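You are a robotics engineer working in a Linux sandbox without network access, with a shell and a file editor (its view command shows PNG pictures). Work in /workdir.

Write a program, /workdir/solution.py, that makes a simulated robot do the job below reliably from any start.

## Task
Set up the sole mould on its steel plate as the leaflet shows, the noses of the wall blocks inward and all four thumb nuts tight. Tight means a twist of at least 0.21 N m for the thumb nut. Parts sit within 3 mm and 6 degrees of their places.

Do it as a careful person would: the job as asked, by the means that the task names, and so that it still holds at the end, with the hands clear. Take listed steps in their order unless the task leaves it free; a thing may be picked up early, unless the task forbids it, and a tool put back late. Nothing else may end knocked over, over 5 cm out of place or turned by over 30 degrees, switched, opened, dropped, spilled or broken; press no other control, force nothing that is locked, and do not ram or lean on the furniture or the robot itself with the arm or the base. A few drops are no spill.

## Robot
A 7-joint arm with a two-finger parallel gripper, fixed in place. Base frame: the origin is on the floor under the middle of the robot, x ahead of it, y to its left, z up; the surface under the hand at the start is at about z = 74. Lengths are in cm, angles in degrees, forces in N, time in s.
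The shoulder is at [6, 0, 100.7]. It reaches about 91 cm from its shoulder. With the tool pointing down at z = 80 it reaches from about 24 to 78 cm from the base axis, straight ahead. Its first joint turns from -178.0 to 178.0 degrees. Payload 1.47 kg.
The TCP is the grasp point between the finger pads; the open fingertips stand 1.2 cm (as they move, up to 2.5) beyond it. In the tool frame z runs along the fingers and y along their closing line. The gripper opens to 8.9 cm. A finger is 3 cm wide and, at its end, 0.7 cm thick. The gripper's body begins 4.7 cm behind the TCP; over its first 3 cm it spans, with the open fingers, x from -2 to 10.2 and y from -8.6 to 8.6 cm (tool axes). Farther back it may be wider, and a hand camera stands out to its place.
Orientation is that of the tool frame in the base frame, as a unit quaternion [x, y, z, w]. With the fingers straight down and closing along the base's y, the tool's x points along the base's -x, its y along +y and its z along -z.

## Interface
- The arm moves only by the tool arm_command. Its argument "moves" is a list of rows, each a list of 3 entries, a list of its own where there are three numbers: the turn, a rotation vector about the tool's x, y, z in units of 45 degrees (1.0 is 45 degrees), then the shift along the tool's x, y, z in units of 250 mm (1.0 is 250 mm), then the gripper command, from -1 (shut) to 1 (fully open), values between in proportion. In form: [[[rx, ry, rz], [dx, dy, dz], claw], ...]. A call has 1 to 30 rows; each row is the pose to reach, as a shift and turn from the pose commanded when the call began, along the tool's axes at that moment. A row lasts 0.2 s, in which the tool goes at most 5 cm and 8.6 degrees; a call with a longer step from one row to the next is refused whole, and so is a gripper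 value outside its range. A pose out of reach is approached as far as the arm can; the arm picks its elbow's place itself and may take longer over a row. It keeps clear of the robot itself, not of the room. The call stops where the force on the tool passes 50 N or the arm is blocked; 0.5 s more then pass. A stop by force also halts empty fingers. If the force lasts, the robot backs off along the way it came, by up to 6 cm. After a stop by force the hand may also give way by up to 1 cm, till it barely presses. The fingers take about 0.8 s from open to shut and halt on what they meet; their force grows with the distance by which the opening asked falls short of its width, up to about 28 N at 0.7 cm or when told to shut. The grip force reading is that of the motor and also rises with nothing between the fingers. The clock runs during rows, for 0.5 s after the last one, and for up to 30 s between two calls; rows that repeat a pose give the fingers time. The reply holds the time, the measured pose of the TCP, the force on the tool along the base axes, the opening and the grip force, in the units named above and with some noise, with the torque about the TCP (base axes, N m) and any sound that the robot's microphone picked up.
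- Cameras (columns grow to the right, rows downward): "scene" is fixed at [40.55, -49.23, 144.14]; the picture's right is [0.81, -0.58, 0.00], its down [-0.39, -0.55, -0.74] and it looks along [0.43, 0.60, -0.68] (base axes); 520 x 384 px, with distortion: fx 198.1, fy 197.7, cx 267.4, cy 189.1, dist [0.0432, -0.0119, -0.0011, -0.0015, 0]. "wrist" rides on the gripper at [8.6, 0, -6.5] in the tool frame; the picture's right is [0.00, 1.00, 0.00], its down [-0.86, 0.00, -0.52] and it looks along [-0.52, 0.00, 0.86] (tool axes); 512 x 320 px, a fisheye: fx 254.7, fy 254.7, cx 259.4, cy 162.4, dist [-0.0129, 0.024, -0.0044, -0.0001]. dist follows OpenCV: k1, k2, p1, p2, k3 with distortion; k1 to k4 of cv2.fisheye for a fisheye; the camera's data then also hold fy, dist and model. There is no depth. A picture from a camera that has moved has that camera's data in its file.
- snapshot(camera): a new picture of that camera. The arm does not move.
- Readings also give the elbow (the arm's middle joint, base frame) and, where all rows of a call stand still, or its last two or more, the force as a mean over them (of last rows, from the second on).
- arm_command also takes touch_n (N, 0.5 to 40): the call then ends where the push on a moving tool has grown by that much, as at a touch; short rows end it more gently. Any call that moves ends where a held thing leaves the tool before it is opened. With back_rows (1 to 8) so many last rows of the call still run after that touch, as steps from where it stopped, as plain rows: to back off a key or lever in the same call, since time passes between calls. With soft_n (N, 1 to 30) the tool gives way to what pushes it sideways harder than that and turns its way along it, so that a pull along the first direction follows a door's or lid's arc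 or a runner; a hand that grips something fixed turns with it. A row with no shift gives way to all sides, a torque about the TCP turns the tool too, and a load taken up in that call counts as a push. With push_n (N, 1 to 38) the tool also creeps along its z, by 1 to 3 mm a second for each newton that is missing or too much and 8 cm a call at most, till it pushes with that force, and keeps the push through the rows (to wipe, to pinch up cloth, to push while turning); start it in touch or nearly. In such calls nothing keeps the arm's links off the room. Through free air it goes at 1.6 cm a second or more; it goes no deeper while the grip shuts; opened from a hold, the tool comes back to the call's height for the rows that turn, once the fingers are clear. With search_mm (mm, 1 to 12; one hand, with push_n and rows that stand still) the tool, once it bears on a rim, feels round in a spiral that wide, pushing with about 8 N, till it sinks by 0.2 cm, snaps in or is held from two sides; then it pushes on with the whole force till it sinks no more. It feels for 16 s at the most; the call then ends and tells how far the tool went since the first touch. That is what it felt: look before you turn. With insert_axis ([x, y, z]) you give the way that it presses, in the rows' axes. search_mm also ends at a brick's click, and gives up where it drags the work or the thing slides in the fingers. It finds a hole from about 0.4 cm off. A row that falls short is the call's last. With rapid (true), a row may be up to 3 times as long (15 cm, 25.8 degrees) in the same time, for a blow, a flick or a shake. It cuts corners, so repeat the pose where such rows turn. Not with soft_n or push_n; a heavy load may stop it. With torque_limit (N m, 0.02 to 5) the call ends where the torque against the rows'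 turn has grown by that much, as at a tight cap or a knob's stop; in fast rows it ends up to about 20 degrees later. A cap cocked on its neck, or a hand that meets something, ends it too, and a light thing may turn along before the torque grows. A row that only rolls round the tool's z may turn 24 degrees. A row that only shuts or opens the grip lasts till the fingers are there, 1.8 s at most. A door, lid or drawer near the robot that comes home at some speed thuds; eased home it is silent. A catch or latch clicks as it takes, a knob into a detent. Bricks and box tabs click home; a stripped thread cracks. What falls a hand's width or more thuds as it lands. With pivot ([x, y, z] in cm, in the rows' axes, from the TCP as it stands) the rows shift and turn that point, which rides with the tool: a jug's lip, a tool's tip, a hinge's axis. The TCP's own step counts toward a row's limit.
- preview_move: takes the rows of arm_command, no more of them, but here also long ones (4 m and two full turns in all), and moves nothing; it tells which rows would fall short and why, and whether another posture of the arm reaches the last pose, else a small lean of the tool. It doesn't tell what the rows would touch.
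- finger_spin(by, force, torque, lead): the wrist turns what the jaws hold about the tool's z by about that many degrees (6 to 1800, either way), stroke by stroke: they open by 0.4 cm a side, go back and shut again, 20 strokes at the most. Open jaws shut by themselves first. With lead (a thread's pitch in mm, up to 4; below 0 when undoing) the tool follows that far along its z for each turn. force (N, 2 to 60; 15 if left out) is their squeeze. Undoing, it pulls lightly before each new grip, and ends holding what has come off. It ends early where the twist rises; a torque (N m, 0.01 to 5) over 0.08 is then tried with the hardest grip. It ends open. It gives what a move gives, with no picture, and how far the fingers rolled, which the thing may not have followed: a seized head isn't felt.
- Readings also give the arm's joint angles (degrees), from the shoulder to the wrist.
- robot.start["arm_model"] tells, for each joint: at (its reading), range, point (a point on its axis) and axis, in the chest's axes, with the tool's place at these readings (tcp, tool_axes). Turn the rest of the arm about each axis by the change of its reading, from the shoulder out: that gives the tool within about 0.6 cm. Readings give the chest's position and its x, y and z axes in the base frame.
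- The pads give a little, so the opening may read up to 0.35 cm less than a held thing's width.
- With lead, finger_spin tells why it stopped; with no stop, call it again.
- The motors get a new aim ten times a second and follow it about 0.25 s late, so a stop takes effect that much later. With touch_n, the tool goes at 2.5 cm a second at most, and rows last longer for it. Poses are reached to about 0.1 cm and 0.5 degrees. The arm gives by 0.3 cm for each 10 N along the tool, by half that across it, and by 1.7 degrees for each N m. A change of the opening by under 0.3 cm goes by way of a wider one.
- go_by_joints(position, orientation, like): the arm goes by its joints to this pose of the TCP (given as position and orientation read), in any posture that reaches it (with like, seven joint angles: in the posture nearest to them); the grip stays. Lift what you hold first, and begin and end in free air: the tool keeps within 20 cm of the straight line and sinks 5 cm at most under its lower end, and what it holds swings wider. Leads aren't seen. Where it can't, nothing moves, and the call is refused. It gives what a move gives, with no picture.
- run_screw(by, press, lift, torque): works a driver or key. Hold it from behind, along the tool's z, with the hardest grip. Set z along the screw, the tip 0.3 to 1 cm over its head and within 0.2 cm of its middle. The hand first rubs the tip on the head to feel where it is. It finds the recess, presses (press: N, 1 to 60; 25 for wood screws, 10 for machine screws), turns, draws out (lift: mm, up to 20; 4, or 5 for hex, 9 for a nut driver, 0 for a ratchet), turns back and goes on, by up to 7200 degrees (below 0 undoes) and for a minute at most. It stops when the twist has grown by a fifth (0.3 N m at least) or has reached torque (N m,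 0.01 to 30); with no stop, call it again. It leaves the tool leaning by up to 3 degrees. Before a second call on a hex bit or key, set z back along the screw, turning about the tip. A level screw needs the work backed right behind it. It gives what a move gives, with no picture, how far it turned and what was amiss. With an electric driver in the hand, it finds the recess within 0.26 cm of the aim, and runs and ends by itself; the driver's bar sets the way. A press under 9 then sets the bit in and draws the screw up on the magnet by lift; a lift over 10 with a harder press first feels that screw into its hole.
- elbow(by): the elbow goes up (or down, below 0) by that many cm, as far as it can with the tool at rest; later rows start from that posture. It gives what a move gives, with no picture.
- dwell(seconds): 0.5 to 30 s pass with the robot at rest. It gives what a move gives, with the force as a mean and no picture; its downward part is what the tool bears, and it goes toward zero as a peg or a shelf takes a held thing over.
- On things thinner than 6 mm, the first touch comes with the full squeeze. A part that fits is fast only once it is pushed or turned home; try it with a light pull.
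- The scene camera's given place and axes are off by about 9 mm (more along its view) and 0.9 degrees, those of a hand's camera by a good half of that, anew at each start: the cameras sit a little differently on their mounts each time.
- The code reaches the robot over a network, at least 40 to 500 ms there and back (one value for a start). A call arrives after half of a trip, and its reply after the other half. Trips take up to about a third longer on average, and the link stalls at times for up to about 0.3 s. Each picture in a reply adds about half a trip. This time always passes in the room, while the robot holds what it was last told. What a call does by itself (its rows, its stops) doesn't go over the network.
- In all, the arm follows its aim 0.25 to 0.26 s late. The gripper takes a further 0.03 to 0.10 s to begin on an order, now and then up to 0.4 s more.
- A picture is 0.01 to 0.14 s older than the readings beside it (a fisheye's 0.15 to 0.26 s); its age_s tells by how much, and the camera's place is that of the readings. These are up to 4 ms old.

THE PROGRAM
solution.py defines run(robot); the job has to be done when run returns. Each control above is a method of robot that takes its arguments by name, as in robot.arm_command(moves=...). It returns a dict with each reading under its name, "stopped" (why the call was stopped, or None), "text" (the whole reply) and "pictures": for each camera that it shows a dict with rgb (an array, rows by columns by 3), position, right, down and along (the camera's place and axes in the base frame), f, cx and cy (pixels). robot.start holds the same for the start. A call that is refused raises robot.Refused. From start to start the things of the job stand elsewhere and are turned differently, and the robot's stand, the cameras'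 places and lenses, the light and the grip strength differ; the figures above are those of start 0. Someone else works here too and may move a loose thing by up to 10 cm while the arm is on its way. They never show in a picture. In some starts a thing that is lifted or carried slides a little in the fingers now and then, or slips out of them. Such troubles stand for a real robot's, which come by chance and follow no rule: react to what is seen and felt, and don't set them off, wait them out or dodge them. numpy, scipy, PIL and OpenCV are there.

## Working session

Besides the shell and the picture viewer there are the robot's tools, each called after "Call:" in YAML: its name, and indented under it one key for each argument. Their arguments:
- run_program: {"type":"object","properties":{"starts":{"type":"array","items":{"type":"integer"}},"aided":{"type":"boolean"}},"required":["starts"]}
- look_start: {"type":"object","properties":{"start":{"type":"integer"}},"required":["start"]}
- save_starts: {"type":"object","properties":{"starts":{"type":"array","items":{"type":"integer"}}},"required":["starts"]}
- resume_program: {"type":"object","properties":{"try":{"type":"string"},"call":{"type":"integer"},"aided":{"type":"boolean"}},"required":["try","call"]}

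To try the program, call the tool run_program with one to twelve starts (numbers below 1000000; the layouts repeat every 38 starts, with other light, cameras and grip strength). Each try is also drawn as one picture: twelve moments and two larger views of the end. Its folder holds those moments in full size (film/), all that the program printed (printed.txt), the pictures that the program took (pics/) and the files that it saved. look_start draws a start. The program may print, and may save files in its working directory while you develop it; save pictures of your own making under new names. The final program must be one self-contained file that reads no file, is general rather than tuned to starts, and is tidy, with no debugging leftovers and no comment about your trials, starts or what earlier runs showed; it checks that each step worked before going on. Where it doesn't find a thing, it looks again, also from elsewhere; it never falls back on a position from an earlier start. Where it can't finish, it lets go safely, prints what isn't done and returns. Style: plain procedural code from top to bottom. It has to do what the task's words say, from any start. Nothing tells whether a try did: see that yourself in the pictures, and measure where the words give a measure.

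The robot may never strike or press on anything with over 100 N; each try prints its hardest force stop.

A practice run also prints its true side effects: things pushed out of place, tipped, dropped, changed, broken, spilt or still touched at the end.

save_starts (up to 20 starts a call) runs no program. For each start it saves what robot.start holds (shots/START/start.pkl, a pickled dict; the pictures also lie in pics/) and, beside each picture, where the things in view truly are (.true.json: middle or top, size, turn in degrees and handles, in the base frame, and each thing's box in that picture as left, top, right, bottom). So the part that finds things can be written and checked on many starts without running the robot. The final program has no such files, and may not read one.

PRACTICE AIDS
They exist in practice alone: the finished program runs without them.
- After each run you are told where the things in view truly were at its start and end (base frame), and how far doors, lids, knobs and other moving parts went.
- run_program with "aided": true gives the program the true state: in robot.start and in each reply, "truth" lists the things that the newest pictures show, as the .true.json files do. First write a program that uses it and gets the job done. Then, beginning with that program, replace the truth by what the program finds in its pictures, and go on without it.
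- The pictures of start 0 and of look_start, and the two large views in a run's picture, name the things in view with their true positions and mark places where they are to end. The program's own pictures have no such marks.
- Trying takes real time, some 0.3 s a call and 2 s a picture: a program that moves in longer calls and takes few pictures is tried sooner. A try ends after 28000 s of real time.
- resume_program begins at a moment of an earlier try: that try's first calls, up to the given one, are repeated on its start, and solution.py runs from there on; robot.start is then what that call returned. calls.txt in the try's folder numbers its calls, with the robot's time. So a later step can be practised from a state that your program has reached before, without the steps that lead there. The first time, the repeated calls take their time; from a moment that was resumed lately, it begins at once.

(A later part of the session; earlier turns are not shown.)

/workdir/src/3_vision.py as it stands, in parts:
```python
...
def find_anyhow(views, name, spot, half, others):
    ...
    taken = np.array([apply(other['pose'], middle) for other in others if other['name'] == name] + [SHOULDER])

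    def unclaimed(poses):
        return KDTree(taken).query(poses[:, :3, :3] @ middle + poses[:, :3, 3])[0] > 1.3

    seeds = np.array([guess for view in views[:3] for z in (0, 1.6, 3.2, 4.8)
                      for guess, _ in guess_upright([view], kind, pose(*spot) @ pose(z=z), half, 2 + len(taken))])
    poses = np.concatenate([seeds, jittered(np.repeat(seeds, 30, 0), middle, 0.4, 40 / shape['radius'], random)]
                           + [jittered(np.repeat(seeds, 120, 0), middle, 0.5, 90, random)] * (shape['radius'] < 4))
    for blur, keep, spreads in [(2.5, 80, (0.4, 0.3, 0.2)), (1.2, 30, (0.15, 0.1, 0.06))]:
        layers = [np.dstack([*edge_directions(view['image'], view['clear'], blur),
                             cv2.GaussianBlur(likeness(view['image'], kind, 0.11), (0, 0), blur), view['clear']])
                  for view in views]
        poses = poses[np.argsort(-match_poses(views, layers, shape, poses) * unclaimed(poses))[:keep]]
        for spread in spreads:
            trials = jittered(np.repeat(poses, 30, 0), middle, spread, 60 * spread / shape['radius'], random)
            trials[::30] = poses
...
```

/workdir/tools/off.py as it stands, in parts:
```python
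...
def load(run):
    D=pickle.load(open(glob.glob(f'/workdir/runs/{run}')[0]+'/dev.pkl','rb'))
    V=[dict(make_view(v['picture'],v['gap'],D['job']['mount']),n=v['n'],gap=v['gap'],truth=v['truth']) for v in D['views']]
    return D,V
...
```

```bash
cd /workdir && cat src/4_motion.py src/5_survey.py
```

```text
# ---------------------------------------------------------------- moving

SHOULDER = np.array([6.0, 0.0, 100.7])
UPPER_ARM, FOREARM = 29.77, 35.12
FULL_GAP = 8.9
EASY_SPAN = 62.5
FULL_SPAN = 64.5
DOWN = twist([0, 0, 0, 0, 180, 0])


def note(job, reply):
    job['reading'] = reply
    job['tool'] = np.eye(4)
    job['tool'][:3, :3], job['tool'][:3, 3] = Rotation.from_quat(reply['orientation']).as_matrix(), reply['position']
    if job['held'] is not None and (reply['finger_gap'] < 0.8 or 'left the tool' in (reply['stopped'] or '')):
        raise Slipped
    return reply


def look(job):
    picture = job['robot'].snapshot(camera='wrist')['pictures']['wrist']
    view = make_view(picture, job['reading']['finger_gap'], job['mount'])
    job['tool'] = view['tool']
    return view


def azimuth(point):
    return np.degrees(np.arctan2(point[1], point[0] - SHOULDER[0]))


def radius_of(point):
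    return norm(point[:2] - SHOULDER[:2])


def to_polar(tool):
    """A tool pose as radius and azimuth about the shoulder, height, roll (about that of the last joint) and lean."""
    level = pose(yaw=-azimuth(tool[:3, 3])) @ tool
    axis = np.cross([0, 0, -1], level[:3, 2])
    lean = axis * tilt_of(tool) / max(norm(axis), 1e-9)
    roll = -yaw_of(twist([0, 0, 0, *-lean]) @ level)
    return np.array([radius_of(tool[:3, 3]), azimuth(tool[:3, 3]), tool[2, 3], roll, lean[0], lean[1]])


def from_polar(polar):
    radius, bearing, z, roll, lean_x, lean_y = polar
    return pose(*SHOULDER[:2], 0, bearing) @ twist([radius, 0, z, lean_x, lean_y, 0]) @ pose(yaw=180 - roll) @ DOWN


def wrist_of(tool):
    """Where the wrist is, from the shoulder, at this tool pose."""
    flange = apply(tool, [0, 0, -24.7]) - SHOULDER
    across = flange - (flange @ tool[:3, 2]) * tool[:3, 2]
    return flange - 7.6 * across / norm(across)


def span(tool):
    """How far the arm must stretch for this tool pose; the straight arm spans 64.9."""
    return norm(wrist_of(tool))


def wrist_bend(tool):
    """About how far the wrist is bent down at this tool pose; near 0 it would flip over."""
    wrist = wrist_of(tool)
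    inner = np.arccos(np.clip((wrist @ wrist + FOREARM ** 2 - UPPER_ARM ** 2) / (2 * norm(wrist) * FOREARM), -1, 1))
    lean = np.arcsin(tool[:2, 2] @ wrist[:2] / norm(wrist[:2]))
    return 77.25 + np.degrees(np.arcsin(wrist[2] / norm(wrist)) - inner - lean)


def leaned_into_reach(tool, point, limit):
    """The tool pose, leaned outward about this point as little as lets the arm span it."""
    axis = pose(yaw=azimuth(point))[:3, 1]
    for angle in np.arange(0, 45, 0.25):
        leaned = turned_about(point, -angle * axis) @ tool
        if span(leaned) <= limit:
            break
    return leaned


def raised(tool, height):
    """The tool pose that much higher, drawn toward the shoulder where the arm would not span it."""
    tool = pose(z=height) @ tool
    while span(tool) > FULL_SPAN:
        tool[:3, 3] -= 0.1 * pose(yaw=azimuth(tool[:3, 3]))[:3, 0]
    return tool


def command(job, poses, **options):
    """Run through these tool poses in one call."""
    steps = [untwist(inv(job['tool']) @ tool) for tool in poses]
    claw = 2 * job['opening'] / FULL_GAP - 1
    moves = [[(step[3:] / 45).tolist(), (step[:3] / 25).tolist(), float(claw)] for step in steps]
    return note(job, job['robot'].arm_command(moves=moves, **options))


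def straight(job, goal, step=2.0, **options):
    """A short move along a line."""
    start, change = job['tool'], untwist(inv(job['tool']) @ goal)
    count = int(min(28, max(1, np.ceil(norm(change[:3]) / step), np.ceil(norm(change[3:]) / 6))))
    return command(job, [start @ twist(change * k / count) for k in [*range(1, count + 1), count]], **options)


def travel(job, goal):
    """A move round the shoulder that keeps the last joint within its range."""
    for _ in range(6):
        start, end = to_polar(job['tool']), to_polar(goal)
        joint = job['reading']['joint angles'][6]
        start[3] = joint + wrap(start[3] - joint)
        for count in range(1, 200):
            shares = np.r_[0, np.cumsum(np.minimum(np.minimum(np.arange(1, count + 1), np.arange(count, 0, -1)), 3))]
            path = [from_polar(start + (end - start) * share / shares[-1]) for share in shares]
            steps = np.array([untwist(inv(a) @ b) for a, b in zip(path, path[1:])])
            if norm(steps[:, :3], axis=1).max() < 4.5 and norm(steps[:, 3:], axis=1).max() < 8:
                break
        reply = command(job, (path[1:] + [goal])[:22])
        if reply['stopped'] or count < 22:
            break
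    return reply


def untwine(job):
    """In free air, bring an arm whose elbow has wandered sideways back into its plain posture."""
    joints, polar = job['reading']['joint angles'], to_polar(job['tool'])
    if abs(joints[2]) > 20 or abs(joints[4]) > 80:
        plain = [polar[1], joints[1], 0, joints[3], 0, wrist_bend(job['tool']), polar[3]]
        try:
            note(job, job['robot'].go_by_joints(position=job['tool'][:3, 3].tolist(), like=np.array(plain).tolist(),
                                                orientation=Rotation.from_matrix(job['tool'][:3, :3]).as_quat().tolist()))
        except job['robot'].Refused:
            note(job, job['robot'].elbow(by=12))
        print('   untwine', np.round(joints), np.round(plain), np.round(job['reading']['joint angles']), DEV['n'])  #D


def settle(job, goal, tolerance=0.06):
    """Take up what is left of the way to a nearby goal; tells whether the tool is about there."""
    for attempt in range(4):
        left = untwist(inv(job['tool']) @ goal)
        if attempt == 3 or norm(left[:3]) < tolerance and norm(left[3:]) < 7 * tolerance:
            return norm(left[:3]) < 0.4 and norm(left[3:]) < 2
        straight(job, goal)


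def go(job, goal, height):
    """Rise to this height of the TCP, cross over short of the bench's back, and come down to the goal."""
    if job['tool'][2, 3] < height - 0.5:
        straight(job, raised(job['tool'], height - job['tool'][2, 3]), step=3)
    above = raised(goal, max(0, height - goal[2, 3]))
    start, end = to_polar(job['tool']), to_polar(above)
    inner = radius_of(job['plate'][:3, 3]) + 9
    if abs(start[1] - end[1]) > 12:
        for polar in (start, end):
            if polar[0] > inner + 3:
                travel(job, from_polar([inner, *polar[1:]]))
    if travel(job, above)['stopped']:
        return
    if job['held'] is None:
        untwine(job)
    if goal[2, 3] < height - 0.05:
        straight(job, goal)


def set_opening(job, opening):
    job['opening'] = opening
    return command(job, [job['tool']] * 2)


def view_pose(target, distance, roll=0, lean=31):
    """A tool pose, leaned outward as near to lean as suits the arm, from which the camera has the target in its middle."""
    tools = []
    for angle in sorted(range(-10, 70), key=lambda angle: abs(angle - lean)):
        tools.append(from_polar([radius_of(target), azimuth(target), 0, roll, 0, -angle]))
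        tools[-1][:3, 3] += target - apply(tools[-1] @ CAMERA_IN_TOOL, [0, 0, distance])
        if span(tools[-1]) < EASY_SPAN and wrist_bend(tools[-1]) > 18:
            return tools[-1]
    return min(tools, key=span)


# ---------------------------------------------------------------- finding the plate and the parts

CLEAR_HEIGHT = BENCH_Z + 16


def bench_frame(job):
    """A frame on the bench under the plate's middle, with x along the plate and y away from the robot."""
    plate = job['plate']
    flip = 0 if plate[:2, 1] @ (plate[:3, 3] - SHOULDER)[:2] > 0 else 180
    return plate @ pose(z=-PLATE_THICKNESS, yaw=flip)


def look_at(job, target, distance, roll=0, lean=31):
    travel(job, view_pose(target, distance, roll, lean))
    untwine(job)
    return look(job)


def survey(job, shift=0):
    """Pictures of the whole bench; with a shift, from other places."""
    frame = bench_frame(job)
    spots = [(-44, -18), (-44, 12), (-24, 10), (-18, -18), (0, 12), (8, -18), (26, 12), (46, 10), (40, -18)]
    return [look_at(job, apply(frame, [x + shift, y, 0]), 35, 4 * shift) for x, y in spots]


def locate_plate(job):
    """Find the plate, calibrate the camera's mount on all that is seen, and measure the plate."""
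    for bearing in (12, 40, -20, 70, -50):
        views = [look_at(job, apply(pose(*SHOULDER[:2], 0, bearing), [52, 0, BENCH_Z]), 42)]
        job['plate'], score = find_plate(views[0], np.arange(0, 360, 4))
        print('PLATE', untwist(job['plate']).round(1), score)  #D
        if score < 0.3:
            continue
        close = [look_at(job, job['plate'][:3, 3], distance, roll, lean) for roll, lean, distance in
                 [(0, 31, 26), (-60, 0, 28), (-130, 0, 26), (-90, 25, 30), (0, 0, 24), (90, 25, 30), (130, 0, 26), (60, 0, 28)]]
        job['plate'], score = find_plate(close[0], yaw_of(job['plate']) + np.arange(-8, 8.1))
        if score < 0.4:
            continue
        views += close + survey(job)
        pairs = match_features(views)
        job['mount'] = calibrate_mount(pairs)
        for view in views:
            view['camera'] = view['given'] @ job['mount']
        rough, _ = find_plate(close[0], yaw_of(job['plate']) + np.arange(-4, 4.1, 0.5))
        fits = [fit(close, PLATE, rough @ pose(yaw=yaw), [1, 1, 0.5, 0, 0, 3], reaches=(4, 3, 2, 1.5, 1.5))
                for yaw in (0, 180)]
        job['plate'], support, _ = max(fits, key=lambda result: result[1])
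        print('PLATE', untwist(job['plate']).round(2), score, [round(f[1], 2) for f in fits], untwist(job['mount']).round(2))  #D
        if support > 0.55:
            list_loose_parts(job, views)
            tall = tall_things(views, triangulate(pairs, job['mount']), bench_frame(job))
            for part in job['loose']:
                tall = tall[norm(tall[:, :2] - part['pose'][:2, 3], axis=1) > 4.5]
            job['tall'] = tall
            return
    raise GiveUp('the mould plate was not found')


def distance_to(part, points):
    """How far these points lie outside the part's outline, seen from above (below 0 inside)."""
    outline = np.float32(apply(part['pose'], np.pad(KINDS[part['name']]['shape']['outline'], ((0, 0), (0, 1))))[:, :2])
    return np.array([-cv2.pointPolygonTest(outline, (float(x), float(y)), True) for x, y in np.asarray(points)[:, :2]])


def find_on_bench(job, views, name, frame, half, count):
    """Well-fitting parts of this name that lie beside the plate."""
    found = find(views, name, frame @ pose(z=KINDS[name].get('lies_at', 0)), half, count)
    if len(views) < 5: print('   FIND', name, [(f['pose'][:2, 3].round(1).tolist(), round(float(f['score']), 2), round(float(f['support']), 2)) for f in found])  #D
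    return [part for part in found if part['score'] > 0.38 and part['support'] > 0.55 and radius_of(part['pose'][:3, 3]) < 92
            and (np.abs((inv(job['plate']) @ part['pose'])[:2, 3]) > [17.5, 10.5]).any()]


def list_loose_parts(job, views):
    """List what still lies on the bench: the best matches that do not overlap."""
    wanted = {name: sum(step[0] == name for step in job['to do']) for name in KINDS}
    found = [part for name, count in wanted.items() if count
             for part in find_on_bench(job, views, name, bench_frame(job), (62, 38), count + 3)]
    job['loose'] = []
    for part in sorted(found, key=lambda part: -part['score'] * part['support']):
        if wanted[part['name']] and all(distance_to(other, [part['pose'][:3, 3]])[0] > 1 for other in job['loose']):
            job['loose'].append(part)
            wanted[part['name']] -= 1
    print('MISSING', {k: v for k, v in wanted.items() if v})  #D


def find_again(job, part):
    """Look for a part round the place where it was; one that is not there is struck from the list."""
    job['loose'] = [other for other in job['loose'] if other is not part]
    spot = np.r_[part['pose'][:2, 3], bench_frame(job)[2, 3]]
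    views, job['opening'] = [], FULL_GAP
    for distance, roll in [(27, 0), (32, 50), (32, -50)]:
        go(job, view_pose(spot, distance, roll), CLEAR_HEIGHT)
        views.append(look(job))
        found = [new for new in find_on_bench(job, views, part['name'], pose(*spot), (14, 14), 4)
                 if all(distance_to(other, [new['pose'][:3, 3]])[0] > 0.5 for other in job['loose'])]
        if found:
            job['loose'].append(max(found, key=lambda new: new['score'] * new['support']))
            return
```

```bash
cd /workdir && cat src/6_handling.py src/7_steps.py; cat tools/dev_tail.py tools/off.py tools/exp.sh tools/log.py tools/pics.py; cat tmp/t10.py
```

```text
# ---------------------------------------------------------------- choosing a grasp

def body_points(part):
    shape = KINDS[part['name']]['shape']
    top = np.pad(shape['face'][::11], ((0, 0), (0, 1)), constant_values=shape['height'])
    return apply(part['pose'], np.vstack([shape['points'], top]))


def obstacles(job, without=None):
    """Points on the plate and on all parts but one."""
    top = np.mgrid[-17:17.1:0.5, -10:10.1:0.5, 0:1].reshape(3, -1).T
    return np.vstack([apply(job['plate'], np.vstack([top, PLATE['points']]))]
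                     + [body_points(part) for part in job['loose'] + job['placed'] if part is not without])


def clearance(tool, gap, points):
    """The least distance of the hand from these points (below 0 where one is inside it)."""
    local = apply(inv(tool), points)
    local[:, 1] = np.abs(local[:, 1])
    least = 10.0
    for low, high in hand_boxes(gap):
        beyond = np.maximum(low - local, local - high)
        least = (norm(np.maximum(beyond, 0), axis=1) + np.minimum(beyond.max(1), 0)).min(initial=least)
    return least


def hold_for(kind, grip, flip, lean, tips):
    """The tool's pose in the part's frame for a grip, leaned about the closing line, and the width gripped."""
    frame = pose(grip[0], grip[1], 0, grip[2] + flip)
    rim = apply(inv(frame), kind['shape']['points'])
    across = rim[(np.abs(rim[:, 0]) < 1.5) & (np.abs(rim[:, 1]) < 3.6), 1]
    width, sine = np.ptp(across), np.sin(np.radians(lean))
    between_tips = twist([-1.4 * sine, across.min() + width / 2, tips + 1.5 * abs(sine), 0, lean, 0])
    return frame @ between_tips @ DOWN @ pose(z=-tip_length(width)), width


def strain(job, tool, limit):
    """A cost for the arm's posture at this tool pose and for its nearness to tall things; infinite out of reach."""
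    roll = abs(to_polar(tool)[3])
    if span(tool) > limit or roll > 166 - 0.6 * tilt_of(tool) or wrist_bend(tool) < 13 + 0.25 * tilt_of(tool):
        return np.inf
    return (roll / 150) ** 4 + 0.3 * max(0, span(tool) - EASY_SPAN) + 3 * max(0, 3 - clearance(tool, 6, job['tall']))


def same_places(kind, place):
    """All poses that are this place for a part of this kind."""
    return [place @ pose(yaw=yaw) for yaw in range(0, 360, kind['period'] or 15)]


def plan_grasps(job, part, place):
    """Ways to grip a part, cheapest first. Those with a target take it to its place, the others only fetch it."""
    kind = KINDS[part['name']]
    around = obstacles(job, part)
    around = around[norm(around[:, :2] - part['pose'][:2, 3], axis=1) < 22]
    bench = bench_frame(job)[2, 3]
    plans = []
    for number, grip in enumerate(kind['grips']):
        for flip in (0, 180):
            for lean in range(-42, 43, 6):
                direct = (number == 0 or not kind['period']) and abs(lean) <= (12 if kind['period'] else 0)
                hold, width = hold_for(kind, grip, flip, lean, kind['tips'] if direct else min(kind['tips'], 0.4))
                tool = part['pose'] @ hold
                cost = strain(job, tool, FULL_SPAN - 0.2) + abs(lean) / (4 if direct else 15)
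                if cost == np.inf or apply(tool, corners_of(*hand_boxes(width)[-1]))[:, 2].min() < bench + 2:
                    continue
                spare = max((1.8, 1.4, 1.0), key=lambda spare: min(0.5, clearance(tool, width + spare, around)))
                cost += 30 * max(0, 0.5 - clearance(tool, width + spare, around)) + 2 * (1.8 - spare)
                plan = dict(hold=hold, width=width, opening=width + spare, key=(number, flip, lean), target=None,
                            cost=cost + 12 + 0.5 * norm(grip[:2]))
                for target in same_places(kind, place) if direct else []:
                    tool = leaned_into_reach(target @ hold, target[:3, 3], FULL_SPAN)
                    total = cost + strain(job, tool, FULL_SPAN) + 2 * norm(untwist(inv(tool) @ target @ hold)[3:])
                    total -= 2 * min(6, max(0, radius_of(target[:3, 3]) - 70.5) * 2.2)
                    if total < plan['cost']:
                        plan.update(target=target, cost=total)
                plans.append(plan)
    return sorted(plans, key=lambda plan: plan['cost'])


def free_spot(job, part, hold, place):
    """A pose on the bench, in easy reach, to which this hold can bring a part and from which it can be fitted."""
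    kind, frame = KINDS[part['name']], bench_frame(job)
    around = KDTree(np.vstack([obstacles(job, part), job['tall']])[:, :2])
    fitting = [hold_for(kind, kind['grips'][0], flip, 0, kind['tips'])[0] for flip in (0, 180)]
    fitting = [other for other in fitting
               if any(abs(to_polar(target @ other)[3]) < 160 for target in same_places(kind, place))]
    rim = kind['shape']['points'][::7]
    spots = [frame @ pose(x, y) for x in np.arange(-40, 40.1, 2.5) for y in np.arange(-25, 15.1, 2.5)]
    spots = [spot for spot in spots if 44 < radius_of(spot[:3, 3]) < 66
             and cv2.pointPolygonTest(job['known bench'], spot[:2, 3].tolist(), True) > 2]
    room = norm(rim[:, :2], axis=1).max() + 3
    spots.sort(key=lambda spot: 8 * max(0, room - around.query(spot[:2, 3])[0]) + norm((spot - part['pose'])[:2, 3]))
    poses = [spot @ pose(yaw=yaw) for spot in spots[:25] for yaw in range(0, 360, 20)]
    return min(poses, key=lambda spot: strain(job, spot @ hold, EASY_SPAN)
               + min(strain(job, spot @ other, EASY_SPAN) for other in fitting)
               + abs(to_polar(spot @ hold)[4]) / 15 + 3 * max(0, 3.5 - around.query(apply(spot, rim)[:, :2])[0].min())
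               + norm((spot - part['pose'])[:2, 3]) / 15)


# ---------------------------------------------------------------- picking up and setting down

def measure(job, part, slack=0.6):
    """Fit a lying part anew in a fresh picture; tells whether it is still there."""
    kind = KINDS[part['name']]
    placed, support, _ = fit([look(job)], kind['shape'], part['pose'],
                             [slack, slack, 0, 0, 0, 8 * slack * bool(kind['period'])], reaches=(6, 4, 3, 2, 1.5))
    print('   measure', untwist(inv(part['pose']) @ placed).round(2), round(support, 2), DEV['n'])  #D
    if support > 0.45:
        part['pose'] = placed
    return support > 0.45


def pick_up(job, part, plan):
    """Grip a part as planned; tells whether it is held."""
    kind = KINDS[part['name']]
    job['opening'] = plan['opening']
    go(job, raised(part['pose'] @ plan['hold'], 10), CLEAR_HEIGHT)
    if not measure(job, part):
        return False
    above = kind['shape']['height'] + 1.0
    straight(job, raised(part['pose'] @ plan['hold'], above), step=2.5)
    if not measure(job, part, 0.3):
        return False
    goal = part['pose'] @ plan['hold']
    settle(job, raised(goal, above), 0.12)
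    straight(job, goal, step=0.5, touch_n=5)
    print('   at grasp', untwist(inv(goal) @ job['tool']).round(2), job['reading']['stopped'])  #D
    if job['reading']['stopped'] or not settle(job, goal, 0.1):
        part['failed'] = part.get('failed', []) + [plan['key']]
        return False
    gap = set_opening(job, 0)['finger_gap']
    print('   gap', gap, round(plan['width'], 2), job['reading']['grasp_force'], job['reading']['wrist_force'])  #D
    if not -0.7 < gap - plan['width'] < 0.6:
        set_opening(job, plan['opening'])
        return False
    held = inv(job['tool']) @ part['pose']
    held[1, 3] = inv(plan['hold'])[1, 3]
    view = look(job)
    seen, support, _ = fit([view], kind['shape'], view['tool'] @ held, [0.2, 0.2, 0, 0, 0, 3 * bool(kind['period'])])
    job['held'] = inv(view['tool']) @ seen
    print('   held', untwist(job['held'] @ plan['hold']).round(2), round(support, 2), DEV['n'])  #D
    return True


def measure_held(job, part):
    """Fit the part in the fingers anew: as it was gripped, or slid and tilted if that matches much better."""
    shape, view = KINDS[part['name']]['shape'], look(job)
    start = view['tool'] @ job['held']
    seen, support, _ = fit([view], shape, start, [0.2, 0.02, 0, 0, 0, 0.5], pivot=view['tool'])
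    slid, better, _ = fit([view], shape, start, [0.5, 0.02, 0.3, 0.3, 5, 0.5], pivot=view['tool'], reaches=(8, 6, 4, 3, 2, 1.5))
    print('   hold', untwist(inv(view['tool']) @ seen @ inv(job['held'])).round(2), round(support, 2), untwist(inv(view['tool']) @ slid @ inv(job['held'])).round(2), round(better, 2), DEV['n'], job['reading']['finger_gap'], job['reading']['wrist_force'][2])  #D
    job['held'] = inv(view['tool']) @ (slid if better > support + 0.2 else seen)
    return max(support, better)


def tool_for(job, target):
    """The tool pose that puts the held part at the target."""
    return leaned_into_reach(target @ inv(job['held']), target[:3, 3], FULL_SPAN + 0.2)


def carry(job, target, above):
    """Bring the held part over its target, clear of the studs."""
    level = job['tool'][2, 3] - (job['tool'] @ job['held'])[2, 3]
    go(job, tool_for(job, pose(z=above) @ target), job['plate'][2, 3] + 6.2 + level)


def let_go(job, width):
    job['held'] = None
    set_opening(job, width + 1.0)
    straight(job, raised(job['tool'], 7), step=2.5)


def fetch(job, part, plan, place):
    """Set the held part down where the hand can grip it upright."""
    spot = free_spot(job, part, inv(job['held']), place)
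    carry(job, spot, 3)
    measure_held(job, part)
    settle(job, tool_for(job, pose(z=3) @ spot), 0.15)
    straight(job, tool_for(job, pose(z=-0.4) @ spot), step=0.4, touch_n=4)
    print('   set down', untwist(inv(spot) @ job['tool'] @ job['held']).round(2))  #D
    part.update(pose=spot, failed=[])
    let_go(job, plan['width'])


def height_over(job, target):
    return (job['tool'] @ job['held'])[2, 3] - target[2, 3]


def lower_into(job, part, target):
    """Lower the held part onto its pins, feeling for them if need be; tells whether it is down."""
    entry = KINDS[part['name']]['entry']
    carry(job, target, entry + 0.8)
    for _ in range(4):
        measure_held(job, part)
        settle(job, tool_for(job, pose(z=entry + 0.2) @ target))
        print('   hover', untwist(inv(target) @ job['tool'] @ job['held']).round(2))  #D
        if part['name'] == 'thumb nut':  #D
            straight(job, tool_for(job, pose(z=0.5) @ target), step=0.2, touch_n=4)  #D
            print('   down', untwist(inv(target) @ job['tool'] @ job['held']).round(2), job['reading']['wrist_force'], DEV['n'])  #D
            return True  #D
        straight(job, tool_for(job, pose(z=-0.3) @ target), step=0.2, soft_n=1.5, touch_n=12)
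        print('   down', untwist(inv(target) @ job['tool'] @ job['held']).round(2), job['reading']['wrist_force'], DEV['n'])  #D
        if height_over(job, target) > 0.25:
            command(job, [job['tool']] * 3, push_n=12, search_mm=4)
            print('   search', untwist(inv(target) @ job['tool'] @ job['held']).round(2), job['reading']['wrist_force'], DEV['n'], job['reading']['stopped'][:90])  #D
        if height_over(job, target) < 0.25:
            return True
        straight(job, raised(job['tool'], entry + 0.8 - height_over(job, target)), step=0.5)
    return False


# ---------------------------------------------------------------- the job

def fit_part(job, name, place):
    """Bring a part of this name to its place."""
    for _ in range(8):
        parts = [part for part in job['loose'] if part['name'] == name]
        if not parts:
            job['opening'] = FULL_GAP
            go(job, raised(job['tool'], 12), CLEAR_HEIGHT)
            list_loose_parts(job, survey(job, 8))
            continue
        choices = [(plan, part) for part in parts for plan in plan_grasps(job, part, place)
                   if plan['key'] not in part.get('failed', [])]
        if not choices:
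            raise GiveUp(f'the {name} cannot be gripped where it lies')
        plan, part = min(choices, key=lambda choice: choice[0]['cost'] + norm((choice[1]['pose'] - place)[:2, 3]) / 30)
        print(name, part['pose'][:2, 3].round(1), 'r', radius_of(part['pose'][:3, 3]).round(1), plan['key'], round(plan['cost'], 1), 'direct' if plan['target'] is not None else 'fetch', DEV['n'])  #D
        try:
            if not pick_up(job, part, plan):
                find_again(job, part)
                continue
            if plan['target'] is None:
                fetch(job, part, plan, place)
                continue
            if not lower_into(job, part, plan['target']):
                raise GiveUp(f'the {name} does not go into its place')
        except Slipped:
            part['pose'], job['held'] = job['tool'] @ job['held'], None
            print('   SLIPPED', untwist(part['pose']).round(1), DEV['n'])  #D
            find_again(job, part)
            continue
        job['held'] = None
        if name == 'thumb nut':
            for _ in range(4):
                reply = note(job, job['robot'].finger_spin(by=1800, lead=1.25, torque=0.27))
                print('   spin', untwist(inv(plan['target']) @ job['tool'] @ inv(plan['hold'])).round(2), DEV['n'], reply['stopped'], '|', extra(reply))  #D
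                if reply['stopped']:
                    break
        let_go(job, plan['width'])
        job['loose'] = [other for other in job['loose'] if other is not part]
        job['placed'].append(dict(name=name, pose=plan['target']))
        return
    raise GiveUp(f'the {name} could not be fitted')


def run(robot):
    job = dict(robot=robot, mount=np.eye(4), opening=FULL_GAP, held=None, loose=[], placed=[])
    job['to do'] = [(name, place) for name, kind in KINDS.items() for place in kind['places']]
    DEV['J'] = job  #D
    note(job, robot.start)
    locate_plate(job)
    corners = apply(job['plate'], corners_of((-17, -10, 0), (17, 10, 0)))
    job['known bench'] = cv2.convexHull(np.float32(np.vstack([corners] + [body_points(part) for part in job['loose']])[:, :2]))
    while job['to do']:
        name, place = job['to do'][0]
        checkpoint(job)  #D
        fit_part(job, name, job['plate'] @ place)
        job['to do'].pop(0)
    go(job, view_pose(job['plate'][:3, 3], 30), CLEAR_HEIGHT)
    look(job)


import pickle, time, os, sys, traceback
np.set_printoptions(suppress=True, linewidth=200)
DEV = dict(views=[], truth={}, n=0, points={})
class Spy:
    def __init__(s, r): s.r = r; s.start = r.start; s.Refused = r.Refused; s.keep(r.start)
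    def keep(s, reply):
        for t in reply.get('truth') or []:
            DEV['truth'][(t['name'], tuple(t['centre']))] = t
        if reply.get('truth'): DEV['last'] = reply['truth']
    def __getattr__(s, name):
        def call(**kw):
            reply = getattr(s.r, name)(**kw); DEV['n'] += 1; s.keep(reply)
            DEV.setdefault('log', []).append((DEV['n'], name, {k: v for k, v in kw.items() if k != 'moves'}, len(kw.get('moves', [])), {k: v for k, v in reply.items() if k not in ('pictures', 'truth')}))
            if reply.get('stopped') and not ('as much as was asked' in reply['stopped'] or 'search_mm' in kw or name == 'finger_spin'): print('  #%d STOP' % DEV['n'], name, reply['stopped'][:200])
            if 'out of reach' in reply['text']: print('  #%d' % DEV['n'], extra(reply)[:170])
            if 'sound' in reply['text'] or 'heard' in reply['text']: print('  #%d' % DEV['n'], extra(reply)[:170])
            return reply
        return call
def extra(reply): return ' / '.join(l for l in reply['text'].split('\n') if not l.startswith(('t:', 'position', 'orientation', 'wrist_force', 'torque:', 'finger_gap', 'grasp_force', 'joint', 'elbow', 'chest')))
def plain(job): return pickle.loads(pickle.dumps({k: v for k, v in job.items() if k not in ('robot', 'reading')}))
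def checkpoint(job): DEV['points'][DEV['n']] = plain(job)
def dump():
    DEV['job'] = plain(DEV.pop('J')); pickle.dump(DEV, open('dev.pkl', 'wb'))
_look = look
def look(job):
    v = _look(job)
    DEV['views'].append(dict(n=DEV['n'], picture=v['lens'], gap=job['reading']['finger_gap'], mount=job['mount'], joints=job['reading']['joint angles'], truth=DEV.get('last'), held=job.get('held')))
    return v
_run = run
def run(robot):
    t = time.time()
    so = sys.stdout; sys.stdout = open('log.txt', 'w', buffering=1)
    try: _run(Spy(robot))
    except Exception as e:
        traceback.print_exc(file=sys.stdout); print('EXC', repr(e)[:200], file=so)
    finally: sys.stdout = so; dump(); print('real %.0f s, cpu %.0f s, %d calls' % (time.time() - t, time.process_time(), DEV['n']))
import glob,pickle,time,sys
exec(''.join(open(f).read() for f in sorted(glob.glob('/workdir/src/[1-7]*.py'))))
DEV=dict(n=0)
np.set_printoptions(suppress=True,linewidth=200)
def load(run):
    D=pickle.load(open(glob.glob(f'/workdir/runs/{run}')[0]+'/dev.pkl','rb'))
    V=[dict(make_view(v['picture'],v['gap'],D['job']['mount']),n=v['n'],gap=v['gap'],truth=v['truth']) for v in D['views']]
    return D,V
def draw(view,items=(),sc=2,crop=None):
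    im=cv2.resize(view['lens']['rgb'][:,:,::-1],None,fx=sc,fy=sc,interpolation=cv2.INTER_CUBIC)
    for shape,P in items:
        ch=visible_edges(shape,apply(inv(P),view['camera'][:3,3])); uv=project(view,apply(P,shape['points'][ch]))
        uv=uv[sample(view['clear'],*uv.T)>.5]
        for q in (uv+.5)*sc-.5: cv2.circle(im,tuple(np.int32(q*16)),10,(255,0,255),-1,cv2.LINE_AA,4)
    if crop: im=im[int(crop[1]*sc):int(crop[3]*sc),int(crop[0]*sc):int(crop[2]*sc)].copy()
    cv2.putText(im,str(view.get('n')),(5,20),0,0.6,(0,255,255),2)
    return im
def sheet(ims,nc=2):
    ims=list(ims)
    while len(ims)%nc: ims.append(ims[0]*0)
    cv2.imwrite('/workdir/tmp/a.png',np.vstack([np.hstack(ims[i:i+nc]) for i in range(0,len(ims),nc)]))
#!/bin/bash
# exp.sh RUN CALL file.py : job = last checkpoint at or before CALL
cd /workdir; ./build.sh >/dev/null
cat >> solution.py <<F

def _run(robot):
    old = pickle.load(open('/workdir/runs/$1/dev.pkl', 'rb'))
    job = dict(old['points'][max(n for n in old['points'] if n <= $2)], robot=robot); DEV['J'] = job; DEV['n'] = $2
    last = [v for v in old['views'] if v['n'] <= $2][-1]; job['held'] = last['held']
    if 'orientation' in robot.start: note(job, robot.start)
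    else: note(job, [r for n, _, _, _, r in old['log'] if n <= $2 and 'orientation' in r][-1])
    if job['reading']['grasp_force'] > 10: job['opening'] = 0
$(sed 's/^/    /' $3)
F
import pickle,sys,numpy as np
D=pickle.load(open(f'/workdir/runs/{sys.argv[1]}/dev.pkl','rb')); a,b=int(sys.argv[2]),int(sys.argv[3])
for n,name,kw,rows,r in D['log']:
    if a<=n<=b and name!='snapshot':
        print(n,name[:7],kw or '',rows,'t',r.get('t'),r.get('position'),'F',r.get('wrist_force'),'g',r.get('finger_gap'),'J',np.round(r.get('joint angles',[])).astype(int).tolist(), r['text'] if len(sys.argv)>4 else (r['stopped'] or ''))
exec(open('/workdir/tools/off.py').read())
D=pickle.load(open(f'/workdir/runs/{sys.argv[1]}/dev.pkl','rb')); ns=[int(a) for a in sys.argv[3:]]; sc=float(sys.argv[2])
ims=[]
for n in ns:
    v=min(D['views'],key=lambda v:abs(v['n']-n)); ims.append(draw(dict(lens=v['picture'],n=v['n']),sc=sc))
sheet(ims,min(len(ims),int(3/sc) or 1))
exec(open('/workdir/tools/off.py').read())
D,V=load('011_start12'); job=D['job']; B={v['n']:v for v in V}
vs=[B[n] for n in (77,79,81)]
t=time.time(); p=find_anyhow(vs,'arch pad',[47,29,74],(14,14),[]); print(time.time()-t)
ims=[draw(v,[(KINDS['arch pad']['shape'],p['pose'])],sc=2,crop=(130,90,380,300)) for v in vs]
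D,V=load('012_start16'); job=D['points'][40]
for name in KINDS:
    part=[p for p in job['loose'] if p['name']==name][0]; c=part['pose'][:3,3]
    vs=sorted(V[:18],key=lambda v:norm(v['camera'][:3,3]-c)/(.01+sample(v['clear'],*project(v,c[None]).T)[0]))[:4]
    t=time.time(); p=find_anyhow(vs,name,[c[0]+3,c[1]-4,74],(14,14),[o for o in job['loose'] if o is not part]); print('      ',round(time.time()-t),p and untwist(inv(part['pose'])@p['pose']).round(2))
sheet(ims,3)
```

```bash
cd /workdir; ls runs; sed -i "s/\* (shape\['radius'\] < 4))/* int(shape['radius'] < 4))/" src/3_vision.py && time python3 tmp/t10.py
```

```text
002_start1
003_start3
004_start3
005_start3
006_start3
007_start3
008_start12
008_start16
008_start2
008_start5
009_start12
010_start12
011_start12
012_start16
012_start2
012_start5
013_start2
   ANYHOW arch pad [ 44.9  29.   76.4  -9.1 -17.7 172.8] tilt 13 [(0.55, 0.93), (0.54, 0.91), (0.51, 0.98), (0.55, 0.97), (0.53, 0.77), (0.55, 0.97), (0.55, 0.93), (0.52, 0.68), (0.52, 0.86), (0.11, 0.26), (0.17, 0.27), (0.53, 0.87)] 3
12.989444732666016
   ANYHOW sole bed [ 31.5 -28.6  75.3 121.5 132.4   0.1] tilt 0 [(0.75, 0.94), (0.75, 0.94), (0.75, 0.94), (0.75, 0.94), (0.75, 0.94), (0.75, 0.94), (0.75, 0.94), (0.75, 0.94), (0.4, 0.29), (0.02, 0.1), (0.01, 0.06), (0.77, 0.95)] 11
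       30 [  0.08  -0.02   1.37 179.76  -0.03  -0.24]
   ANYHOW arch pad [29.8 17.5 74.  -3.6 -5.6 26.3] tilt 7 [(0.57, 0.72), (0.57, 0.73), (0.56, 0.8), (0.54, 0.85), (0.54, 0.83), (0.57, 0.72), (0.59, 0.7), (0.53, 0.8), (0.55, 0.67), (0.24, 0.53), (0.3, 0.43), (0.59, 0.71)] 3
       12 [ 0.06  0.02  0.02 -4.75 -4.54 -0.87]
   ANYHOW heel pad [ 48.4  19.8  73.9   0.1  -0.8 -19.3] tilt 1 [(0.75, 0.93), (0.75, 0.93), (0.75, 0.93), (0.75, 0.93), (0.75, 0.93), (0.75, 0.93), (0.75, 0.93), (0.75, 0.93), (0.19, 0.22), (0.11, 0.26), (0.15, 0.23), (0.72, 0.92)] 2
       9 [ 0.02  0.03 -0.06  0.23 -0.73 -0.25]
   ANYHOW toe pad [ 62.8 -60.3  73.8   0.3  -0.8 172.9] tilt 1 [(0.74, 0.87), (0.74, 0.87), (0.74, 0.87), (0.74, 0.87), (0.74, 0.87), (0.74, 0.87), (0.75, 0.87), (0.74, 0.87), (0.19, 0.3), (0.19, 0.28), (0.21, 0.33), (0.7, 0.85)] 6
       11 [-0.01  0.04 -0.16 -0.48 -0.22 -0.05]
   ANYHOW red wall block [ 61.8  17.5  73.9   0.6  -0.3 -32.6] tilt 1 [(0.75, 0.96), (0.75, 0.96), (0.75, 0.96), (0.75, 0.96), (0.75, 0.96), (0.75, 0.96), (0.75, 0.96), (0.75, 0.96), (0.61, 0.62), (0.26, 0.32), (0.26, 0.34), (0.75, 0.96)] 0
       26 [ 0.03  0.04 -0.05  0.61 -0.11 -0.28]
   ANYHOW blue wall block [ 73.3  10.5  73.9   1.   -1.2 -92.4] tilt 1 [(0.71, 0.97), (0.71, 0.97), (0.71, 0.97), (0.71, 0.96), (0.71, 0.97), (0.71, 0.97), (0.71, 0.97), (0.71, 0.96), (0.59, 0.65), (0.31, 0.34), (0.35, 0.38), (0.71, 0.96)] 4
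       25 [-0.01  0.07 -0.02  1.39 -0.12 -0.05]
   ANYHOW green wall block [ 31.5 -44.4  76.8 127.1 127.3   1.6] tilt 1 [(0.7, 0.98), (0.7, 0.98), (0.7, 0.98), (0.7, 0.98), (0.7, 0.98), (0.7, 0.98), (0.7, 0.98), (0.7, 0.98), (0.55, 0.62), (0.56, 0.56), (0.52, 0.61), (0.71, 0.98)] 11
       21 [ -0.01   0.01   2.86 179.15  -0.51   0.95]
   ANYHOW slotted cover [ 41.    6.9  75.7  22.2 178.3   2.8] tilt 2 [(0.76, 0.9), (0.76, 0.9), (0.76, 0.9), (0.76, 0.9), (0.76, 0.9), (0.76, 0.9), (0.76, 0.9), (0.76, 0.9), (0.76, 0.9), (-0.01, 0.14), (0.0, 0.14), (0.76, 0.9)] 11
       14 [ -0.     0.02   0.74   0.32 179.9    2.81]
   ANYHOW thumb nut [38.6 14.8 73.9  1.3 -2.3  3.7] tilt 3 [(0.66, 0.39), (0.66, 0.93), (0.65, 0.93), (0.65, 0.93), (0.65, 0.92), (0.66, 0.93), (0.66, 0.93), (0.64, 0.92), (0.65, 0.38), (0.64, 0.39), (0.65, 0.39), (0.15, 0.32)] 6
       7 [-0.06  0.03 -0.02  2.82 -0.91 88.51]
real	2m58.561s
user	2m55.241s
sys	0m3.453s
```

View /workdir/start0/pics/000_scene.png

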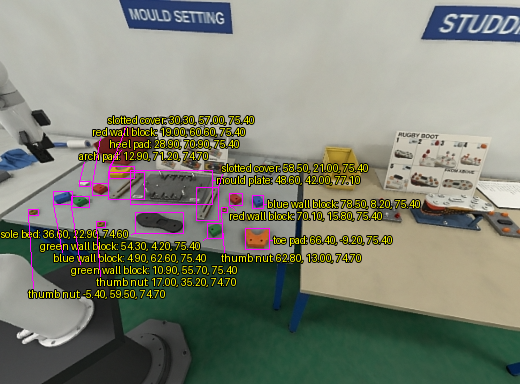

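```bash
cd /workdir && ls runs/012_start16 | head -20; tail -c 3500 runs/012_start16/log.txt; cat runs/012_start16/printed.txt | tail -5; python3 - <<'E'
import pickle
D=pickle.load(open('/workdir/runs/008_start12/dev.pkl','rb'))
print(D.keys()); v=D['views'][3]; print(v.keys()); 
for t in (v['truth'] or [])[:3]: print(t)
E
```

```text
calls.txt
dev.pkl
film
film.png
log.txt
pics
printed.txt
solution.py
 [-0.1  -0.    0.04  0.02  2.22  0.  ] 0.77 388 2.77 0.0
   hover [-0.03  0.03  1.36 -0.22  0.13  0.32]
   down [ 0.02 -0.04  0.67  0.05 -0.27 -0.13] [0.7, -0.6, 0.6] 391
   spin [   0.02   -0.14    0.29   -0.24   -2.69 -160.78] 392 None | mean force: [0.26, 0.0, 0.0] / fingers rolled: 1060.0 / strokes: 7
   spin [  -0.06   -0.08   -0.1    -0.97   -2.6  -160.66] 393 None | mean force: [-0.18, -0.28, 0.14] / fingers rolled: 900.0 / strokes: 6
   spin [-0.04 -0.12 -0.13 -2.25  0.16  3.83] 394 the twist at the wrist rose to the torque asked for | mean force: [-0.08, 0.37, 0.03] / fingers rolled: 248.0 / strokes: 4 / stopped: the twist at the wrist rose to the torque asked for
thumb nut [29.4 31.5] r 39.2 (9, 180, 0) 0.0 direct 396
   untwine [ 26. -11.  27. 139.   6.  51.  -2.] [ 54. -11.   0. 139.   0.  51.   3.] [ 54. -10.  -1. 139.  -0.  51.   3.] 399
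   measure [-0.06 -0.    0.    0.    0.    0.  ] 0.87 401
   measure [-0.04  0.08  0.    0.    0.    0.  ] 0.74 403
   at grasp [-0.   -0.04  0.08  0.05 -0.1   0.31] None
   gap 2.8 2.74 28.3 [0.5, 0.2, -0.6]
   held [-0.05  0.05 -0.1  -0.05  0.1  -0.31] 0.47 406
   hold [ 0. -0.  0.  0.  0.  0.] 0.59 [-0.1  -0.    0.04  0.01  2.01  0.  ] 0.84 410 2.8 -0.4
   hover [-0.06 -0.05  1.44 -0.13 -0.05  0.25]
   down [ 0.05 -0.06  0.73  0.03 -0.02  0.03] [0.3, -0.3, 0.2] 414
   spin [ -0.01  -0.13   0.25  -0.86   3.32 179.47] 415 None | mean force: [0.07, -0.18, -0.14] / fingers rolled: 1080.0 / strokes: 7
   spin [ -0.    -0.09  -0.09  -0.82   3.71 179.21] 416 None | mean force: [-0.19, 0.08, -0.16] / fingers rolled: 900.0 / strokes: 6
   spin [  0.03  -0.08  -0.14  -1.64  -1.47 -44.75] 417 the twist at the wrist rose to the torque asked for | mean force: [0.09, -0.07, -0.13] / fingers rolled: 212.0 / strokes: 4 / stopped: the twist at the wrist rose to the torque asked for
thumb nut [ 50.3 -57.1] r 72.3 (2, 180, 6) 12.4 fetch 419
   measure [ 0.05 -0.04  0.    0.    0.    0.  ] 0.75 424
   measure [ 0.09 -0.03  0.    0.    0.    0.  ] 0.72 426
   at grasp [ 0.03 -0.14 -0.01  0.23  0.2   0.35] None
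   gap 2.78 2.74 27.8 [-0.5, 0.1, 0.0]
   held [-0.14  0.05  0.02 -0.07 -0.15 -0.34] 0.67 432
   hold [-0.02 -0.    0.    0.    0.    0.  ] 0.5 [-0.19 -0.    0.05  0.01  2.9   0.  ] 0.69 436 2.78 -0.2
   set down [-0.05 -0.05 -0.01  0.16  0.03  0.  ]
thumb nut [ 47.7 -51. ] r 65.9 (2, 180, 0) 0.0 direct 439
   measure [ 0.01 -0.    0.    0.    0.   -0.  ] 0.79 443
   measure [ 0.01 -0.05  0.    0.    0.    0.  ] 0.54 445
   at grasp [-0.11 -0.05  0.03 -0.1   0.05  0.23] None
   gap 2.71 2.74 28.5 [1.0, 0.6, 0.6]
   held [-0.15  0.06 -0.01 -0.1   0.05  0.18] 0.61 449
   hold [-0. -0. -0.  0. -0.  0.] 0.67 [-0.1  -0.    0.04  0.03  1.85  0.01] 0.81 454 2.71 -1.1
   hover [ 0.01  0.05  1.44  0.19 -0.06 -0.14]
   down [-0.02 -0.03  0.7  -0.09 -0.26 -0.03] [0.8, 0.2, 1.1] 457
   spin [ -0.07   0.05   0.32   0.25  -0.66 169.64] 458 None | mean force: [-0.17, 0.34, 0.11] / fingers rolled: 1090.0 / strokes: 7
   spin [ -0.07   0.01  -0.01  -1.5   -0.22 169.17] 459 None | mean force: [-0.23, 0.01, -0.11] / fingers rolled: 900.0 / strokes: 6
   spin [  -0.03    0.05   -0.09    1.27   -0.23 -144.33] 460 the twist at the wrist rose to the torque asked for | mean force: [-0.11, -0.16, -0.07] / fingers rolled: 148.0 / strokes: 3 / stopped: the twist at the wrist rose to the torque asked for
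   untwine [ 12. -14. -33. 143. -17.  20.  12.] [-20. -14.   0. 143.   0.  19.  -0.] [-19. -12.  -1. 144.   1.  19.  -1.] 465
real 2217 s, cpu 122 s, 466 calls
dict_keys(['views', 'truth', 'last', 'n', 'job'])
dict_keys(['n', 'picture', 'gap', 'mount', 'joints', 'truth'])
{'name': 'mould plate', 'centre': [52.2, 26.9, 77.1], 'size': [34.0, 20.0, 6.2], 'yaw': -45.0, 'tilt': 0, 'foot_top_z': [74.0, 80.2]}
{'name': 'sole bed', 'centre': [38.3, 14.6, 74.6], 'size': [22.2, 7.5, 1.3], 'yaw': 127.0, 'tilt': 0, 'foot_top_z': [74.0, 75.3]}
{'name': 'arch pad', 'centre': [24.6, 24.2, 74.7], 'size': [4.4, 2.8, 1.4], 'yaw': -50.0, 'tilt': 0, 'foot_top_z': [74.0, 75.4]}
```

```bash
cd /workdir && grep -A8 -E '^(heel|red wall)' runs/012_start16/log.txt | head -70; python3 tools/log.py 011_start12 66 78 | cut -c1-260
```

```text
heel pad [48.3 19.8] r 46.7 (0, 0, 0) 0.7 direct 81
   measure [-0.07 -0.09  0.    0.    0.   -0.32] 0.83 85
   measure [ 0.02  0.    0.    0.    0.   -0.32] 0.69 87
   at grasp [-0.09  0.08 -0.08 -0.    0.   -0.4 ] None
   gap 4.48 4.51 28.1 [0.1, 0.6, -0.1]
   held [-0.04  0.08 -0.02  0.23 -0.12  0.5 ] 0.58 91
   hold [-0.  -0.   0.  -0.  -0.  -0.1] 0.61 [-0.04 -0.01  0.05  0.03  0.58 -0.08] 0.71 95 4.48 -1.2
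   hover [-0.02 -0.05  2.55  0.02  0.12  0.  ]
   down [-0.03 -0.08 -0.01 -0.21  0.02  0.01] [1.7, -1.0, 2.6] 97
--
red wall block [61.7 17.5] r 58.4 (0, 0, 0) 1.2 direct 150
   measure [-0.08 -0.07  0.    0.    0.   -0.25] 0.86 154
   measure [-0.02 -0.12  0.    0.    0.   -0.4 ] 0.62 156
   at grasp [ 0.07 -0.   -0.16  0.31 -0.09 -0.15] None
   gap 5.31 5.3 27.9 [-0.7, 0.4, -0.5]
   held [-0.07  0.09  0.05  0.2   0.11 -1.79] 0.72 161
   hold [-0.01 -0.    0.   -0.   -0.    0.08] 0.7 [-0.01 -0.    0.01  0.02 -0.3   0.02] 0.71 166 5.31 0.3
   hover [-0.05  0.    1.9   0.23  0.11  0.24]
   down [-0.05 -0.04  0.73 -0.02  0.04  0.32] [-0.7, 1.0, 1.4] 170
--
red wall block [ 45.6 -69.7] r 80.2 (1, 180, 24) 14.0 fetch 173
   measure [ 0.04 -0.08  0.    0.    0.   -0.02] 0.97 179
   measure [-0.03 -0.01  0.    0.    0.   -0.26] 0.88 181
   at grasp [ 0.01 -0.1  -0.05 -0.08  0.14 -0.13] None
   gap 3.98 3.96 27.6 [-0.1, -0.1, -0.5]
   held [-0.04  0.02 -0.03 -0.54 -0.25  1.19] 0.68 185
   hold [-0.01  0.   -0.    0.   -0.    0.03] 0.71 [-0.11  0.    0.11 -0.04  0.61 -0.02] 0.79 189 3.98 -0.8
   set down [-0.07 -0.06 -0.01 -0.14  0.15 -0.18]
red wall block [ 38.2 -56.9] r 65.4 (0, 0, 0) 0.0 direct 193
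   measure [-0.09 -0.14  0.    0.    0.    1.1 ] 0.81 197
   measure [-0.05 -0.06  0.    0.    0.    0.04] 0.59 199
   at grasp [-0.   -0.14 -0.07  0.1   0.06 -0.14] None
   gap 5.26 5.3 27.5 [-0.3, 0.4, -0.3]
   held [-0.03  0.1   0.   -0.19 -0.13 -0.99] 0.64 203
   hold [-0.01 -0.    0.   -0.   -0.   -0.01] 0.75 [-0.31 -0.01  0.29 -0.01 -1.68  0.29] 0.78 208 5.26 -0.9
   hover [ 0.02  0.05  1.93  0.1  -0.3  -0.07]
   down [ 0.01  0.03  1.32  0.19 -0.22 -0.07] [-0.2, -0.2, 0.1] 212
67 arm_com  5 t 135.5 [24.52, 24.4, 79.73] F [0.7, -0.1, -0.6] g 4.56 J [49, -11, 4, 162, 2, 29, -78] 
69 arm_com  2 t 136.7 [24.5, 24.27, 79.84] F [-0.4, -0.6, 0.0] g 4.56 J [49, -12, 4, 162, 2, 30, -78] 
70 arm_com {'touch_n': 5} 6 t 138.7 [24.55, 24.27, 77.47] F [0.4, -0.1, 0.1] g 4.56 J [48, -6, 5, 163, 1, 23, -77] 
71 arm_com  2 t 140.1 [24.55, 24.27, 77.5] F [-0.5, -0.5, 0.4] g 2.79 J [48, -6, 5, 163, 1, 24, -77] 
73 arm_com  4 t 141.6 [24.59, 24.19, 85.09] F [0.3, 0.4, 0.1] g 2.79 J [49, -22, 4, 159, 2, 42, -79] 
74 arm_com  22 t 147.2 [49.73, 28.56, 84.97] F [0.5, -0.7, -0.3] g 0.0 J [34, 18, -1, 114, 1, 48, 69] stopped in row 22: the held thing left the tool; the commanded pose is now the measured one
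75 arm_com  3 t 148.4 [49.72, 28.56, 89.94] F [0.4, 0.7, 0.3] g 0.0 J [34, 14, -1, 111, 1, 56, 69] 
76 arm_com  13 t 151.7 [48.05, 27.54, 91.43] F [-0.3, 0.0, -0.7] g 0.0 J [31, -2, 2, 139, 0, 20, 0] 
78 arm_com  10 t 155.3 [48.23, 20.36, 94.84] F [0.0, 1.3, 0.5] g 0.0 J [24, -14, 1, 147, 12, 19, 32] 
```

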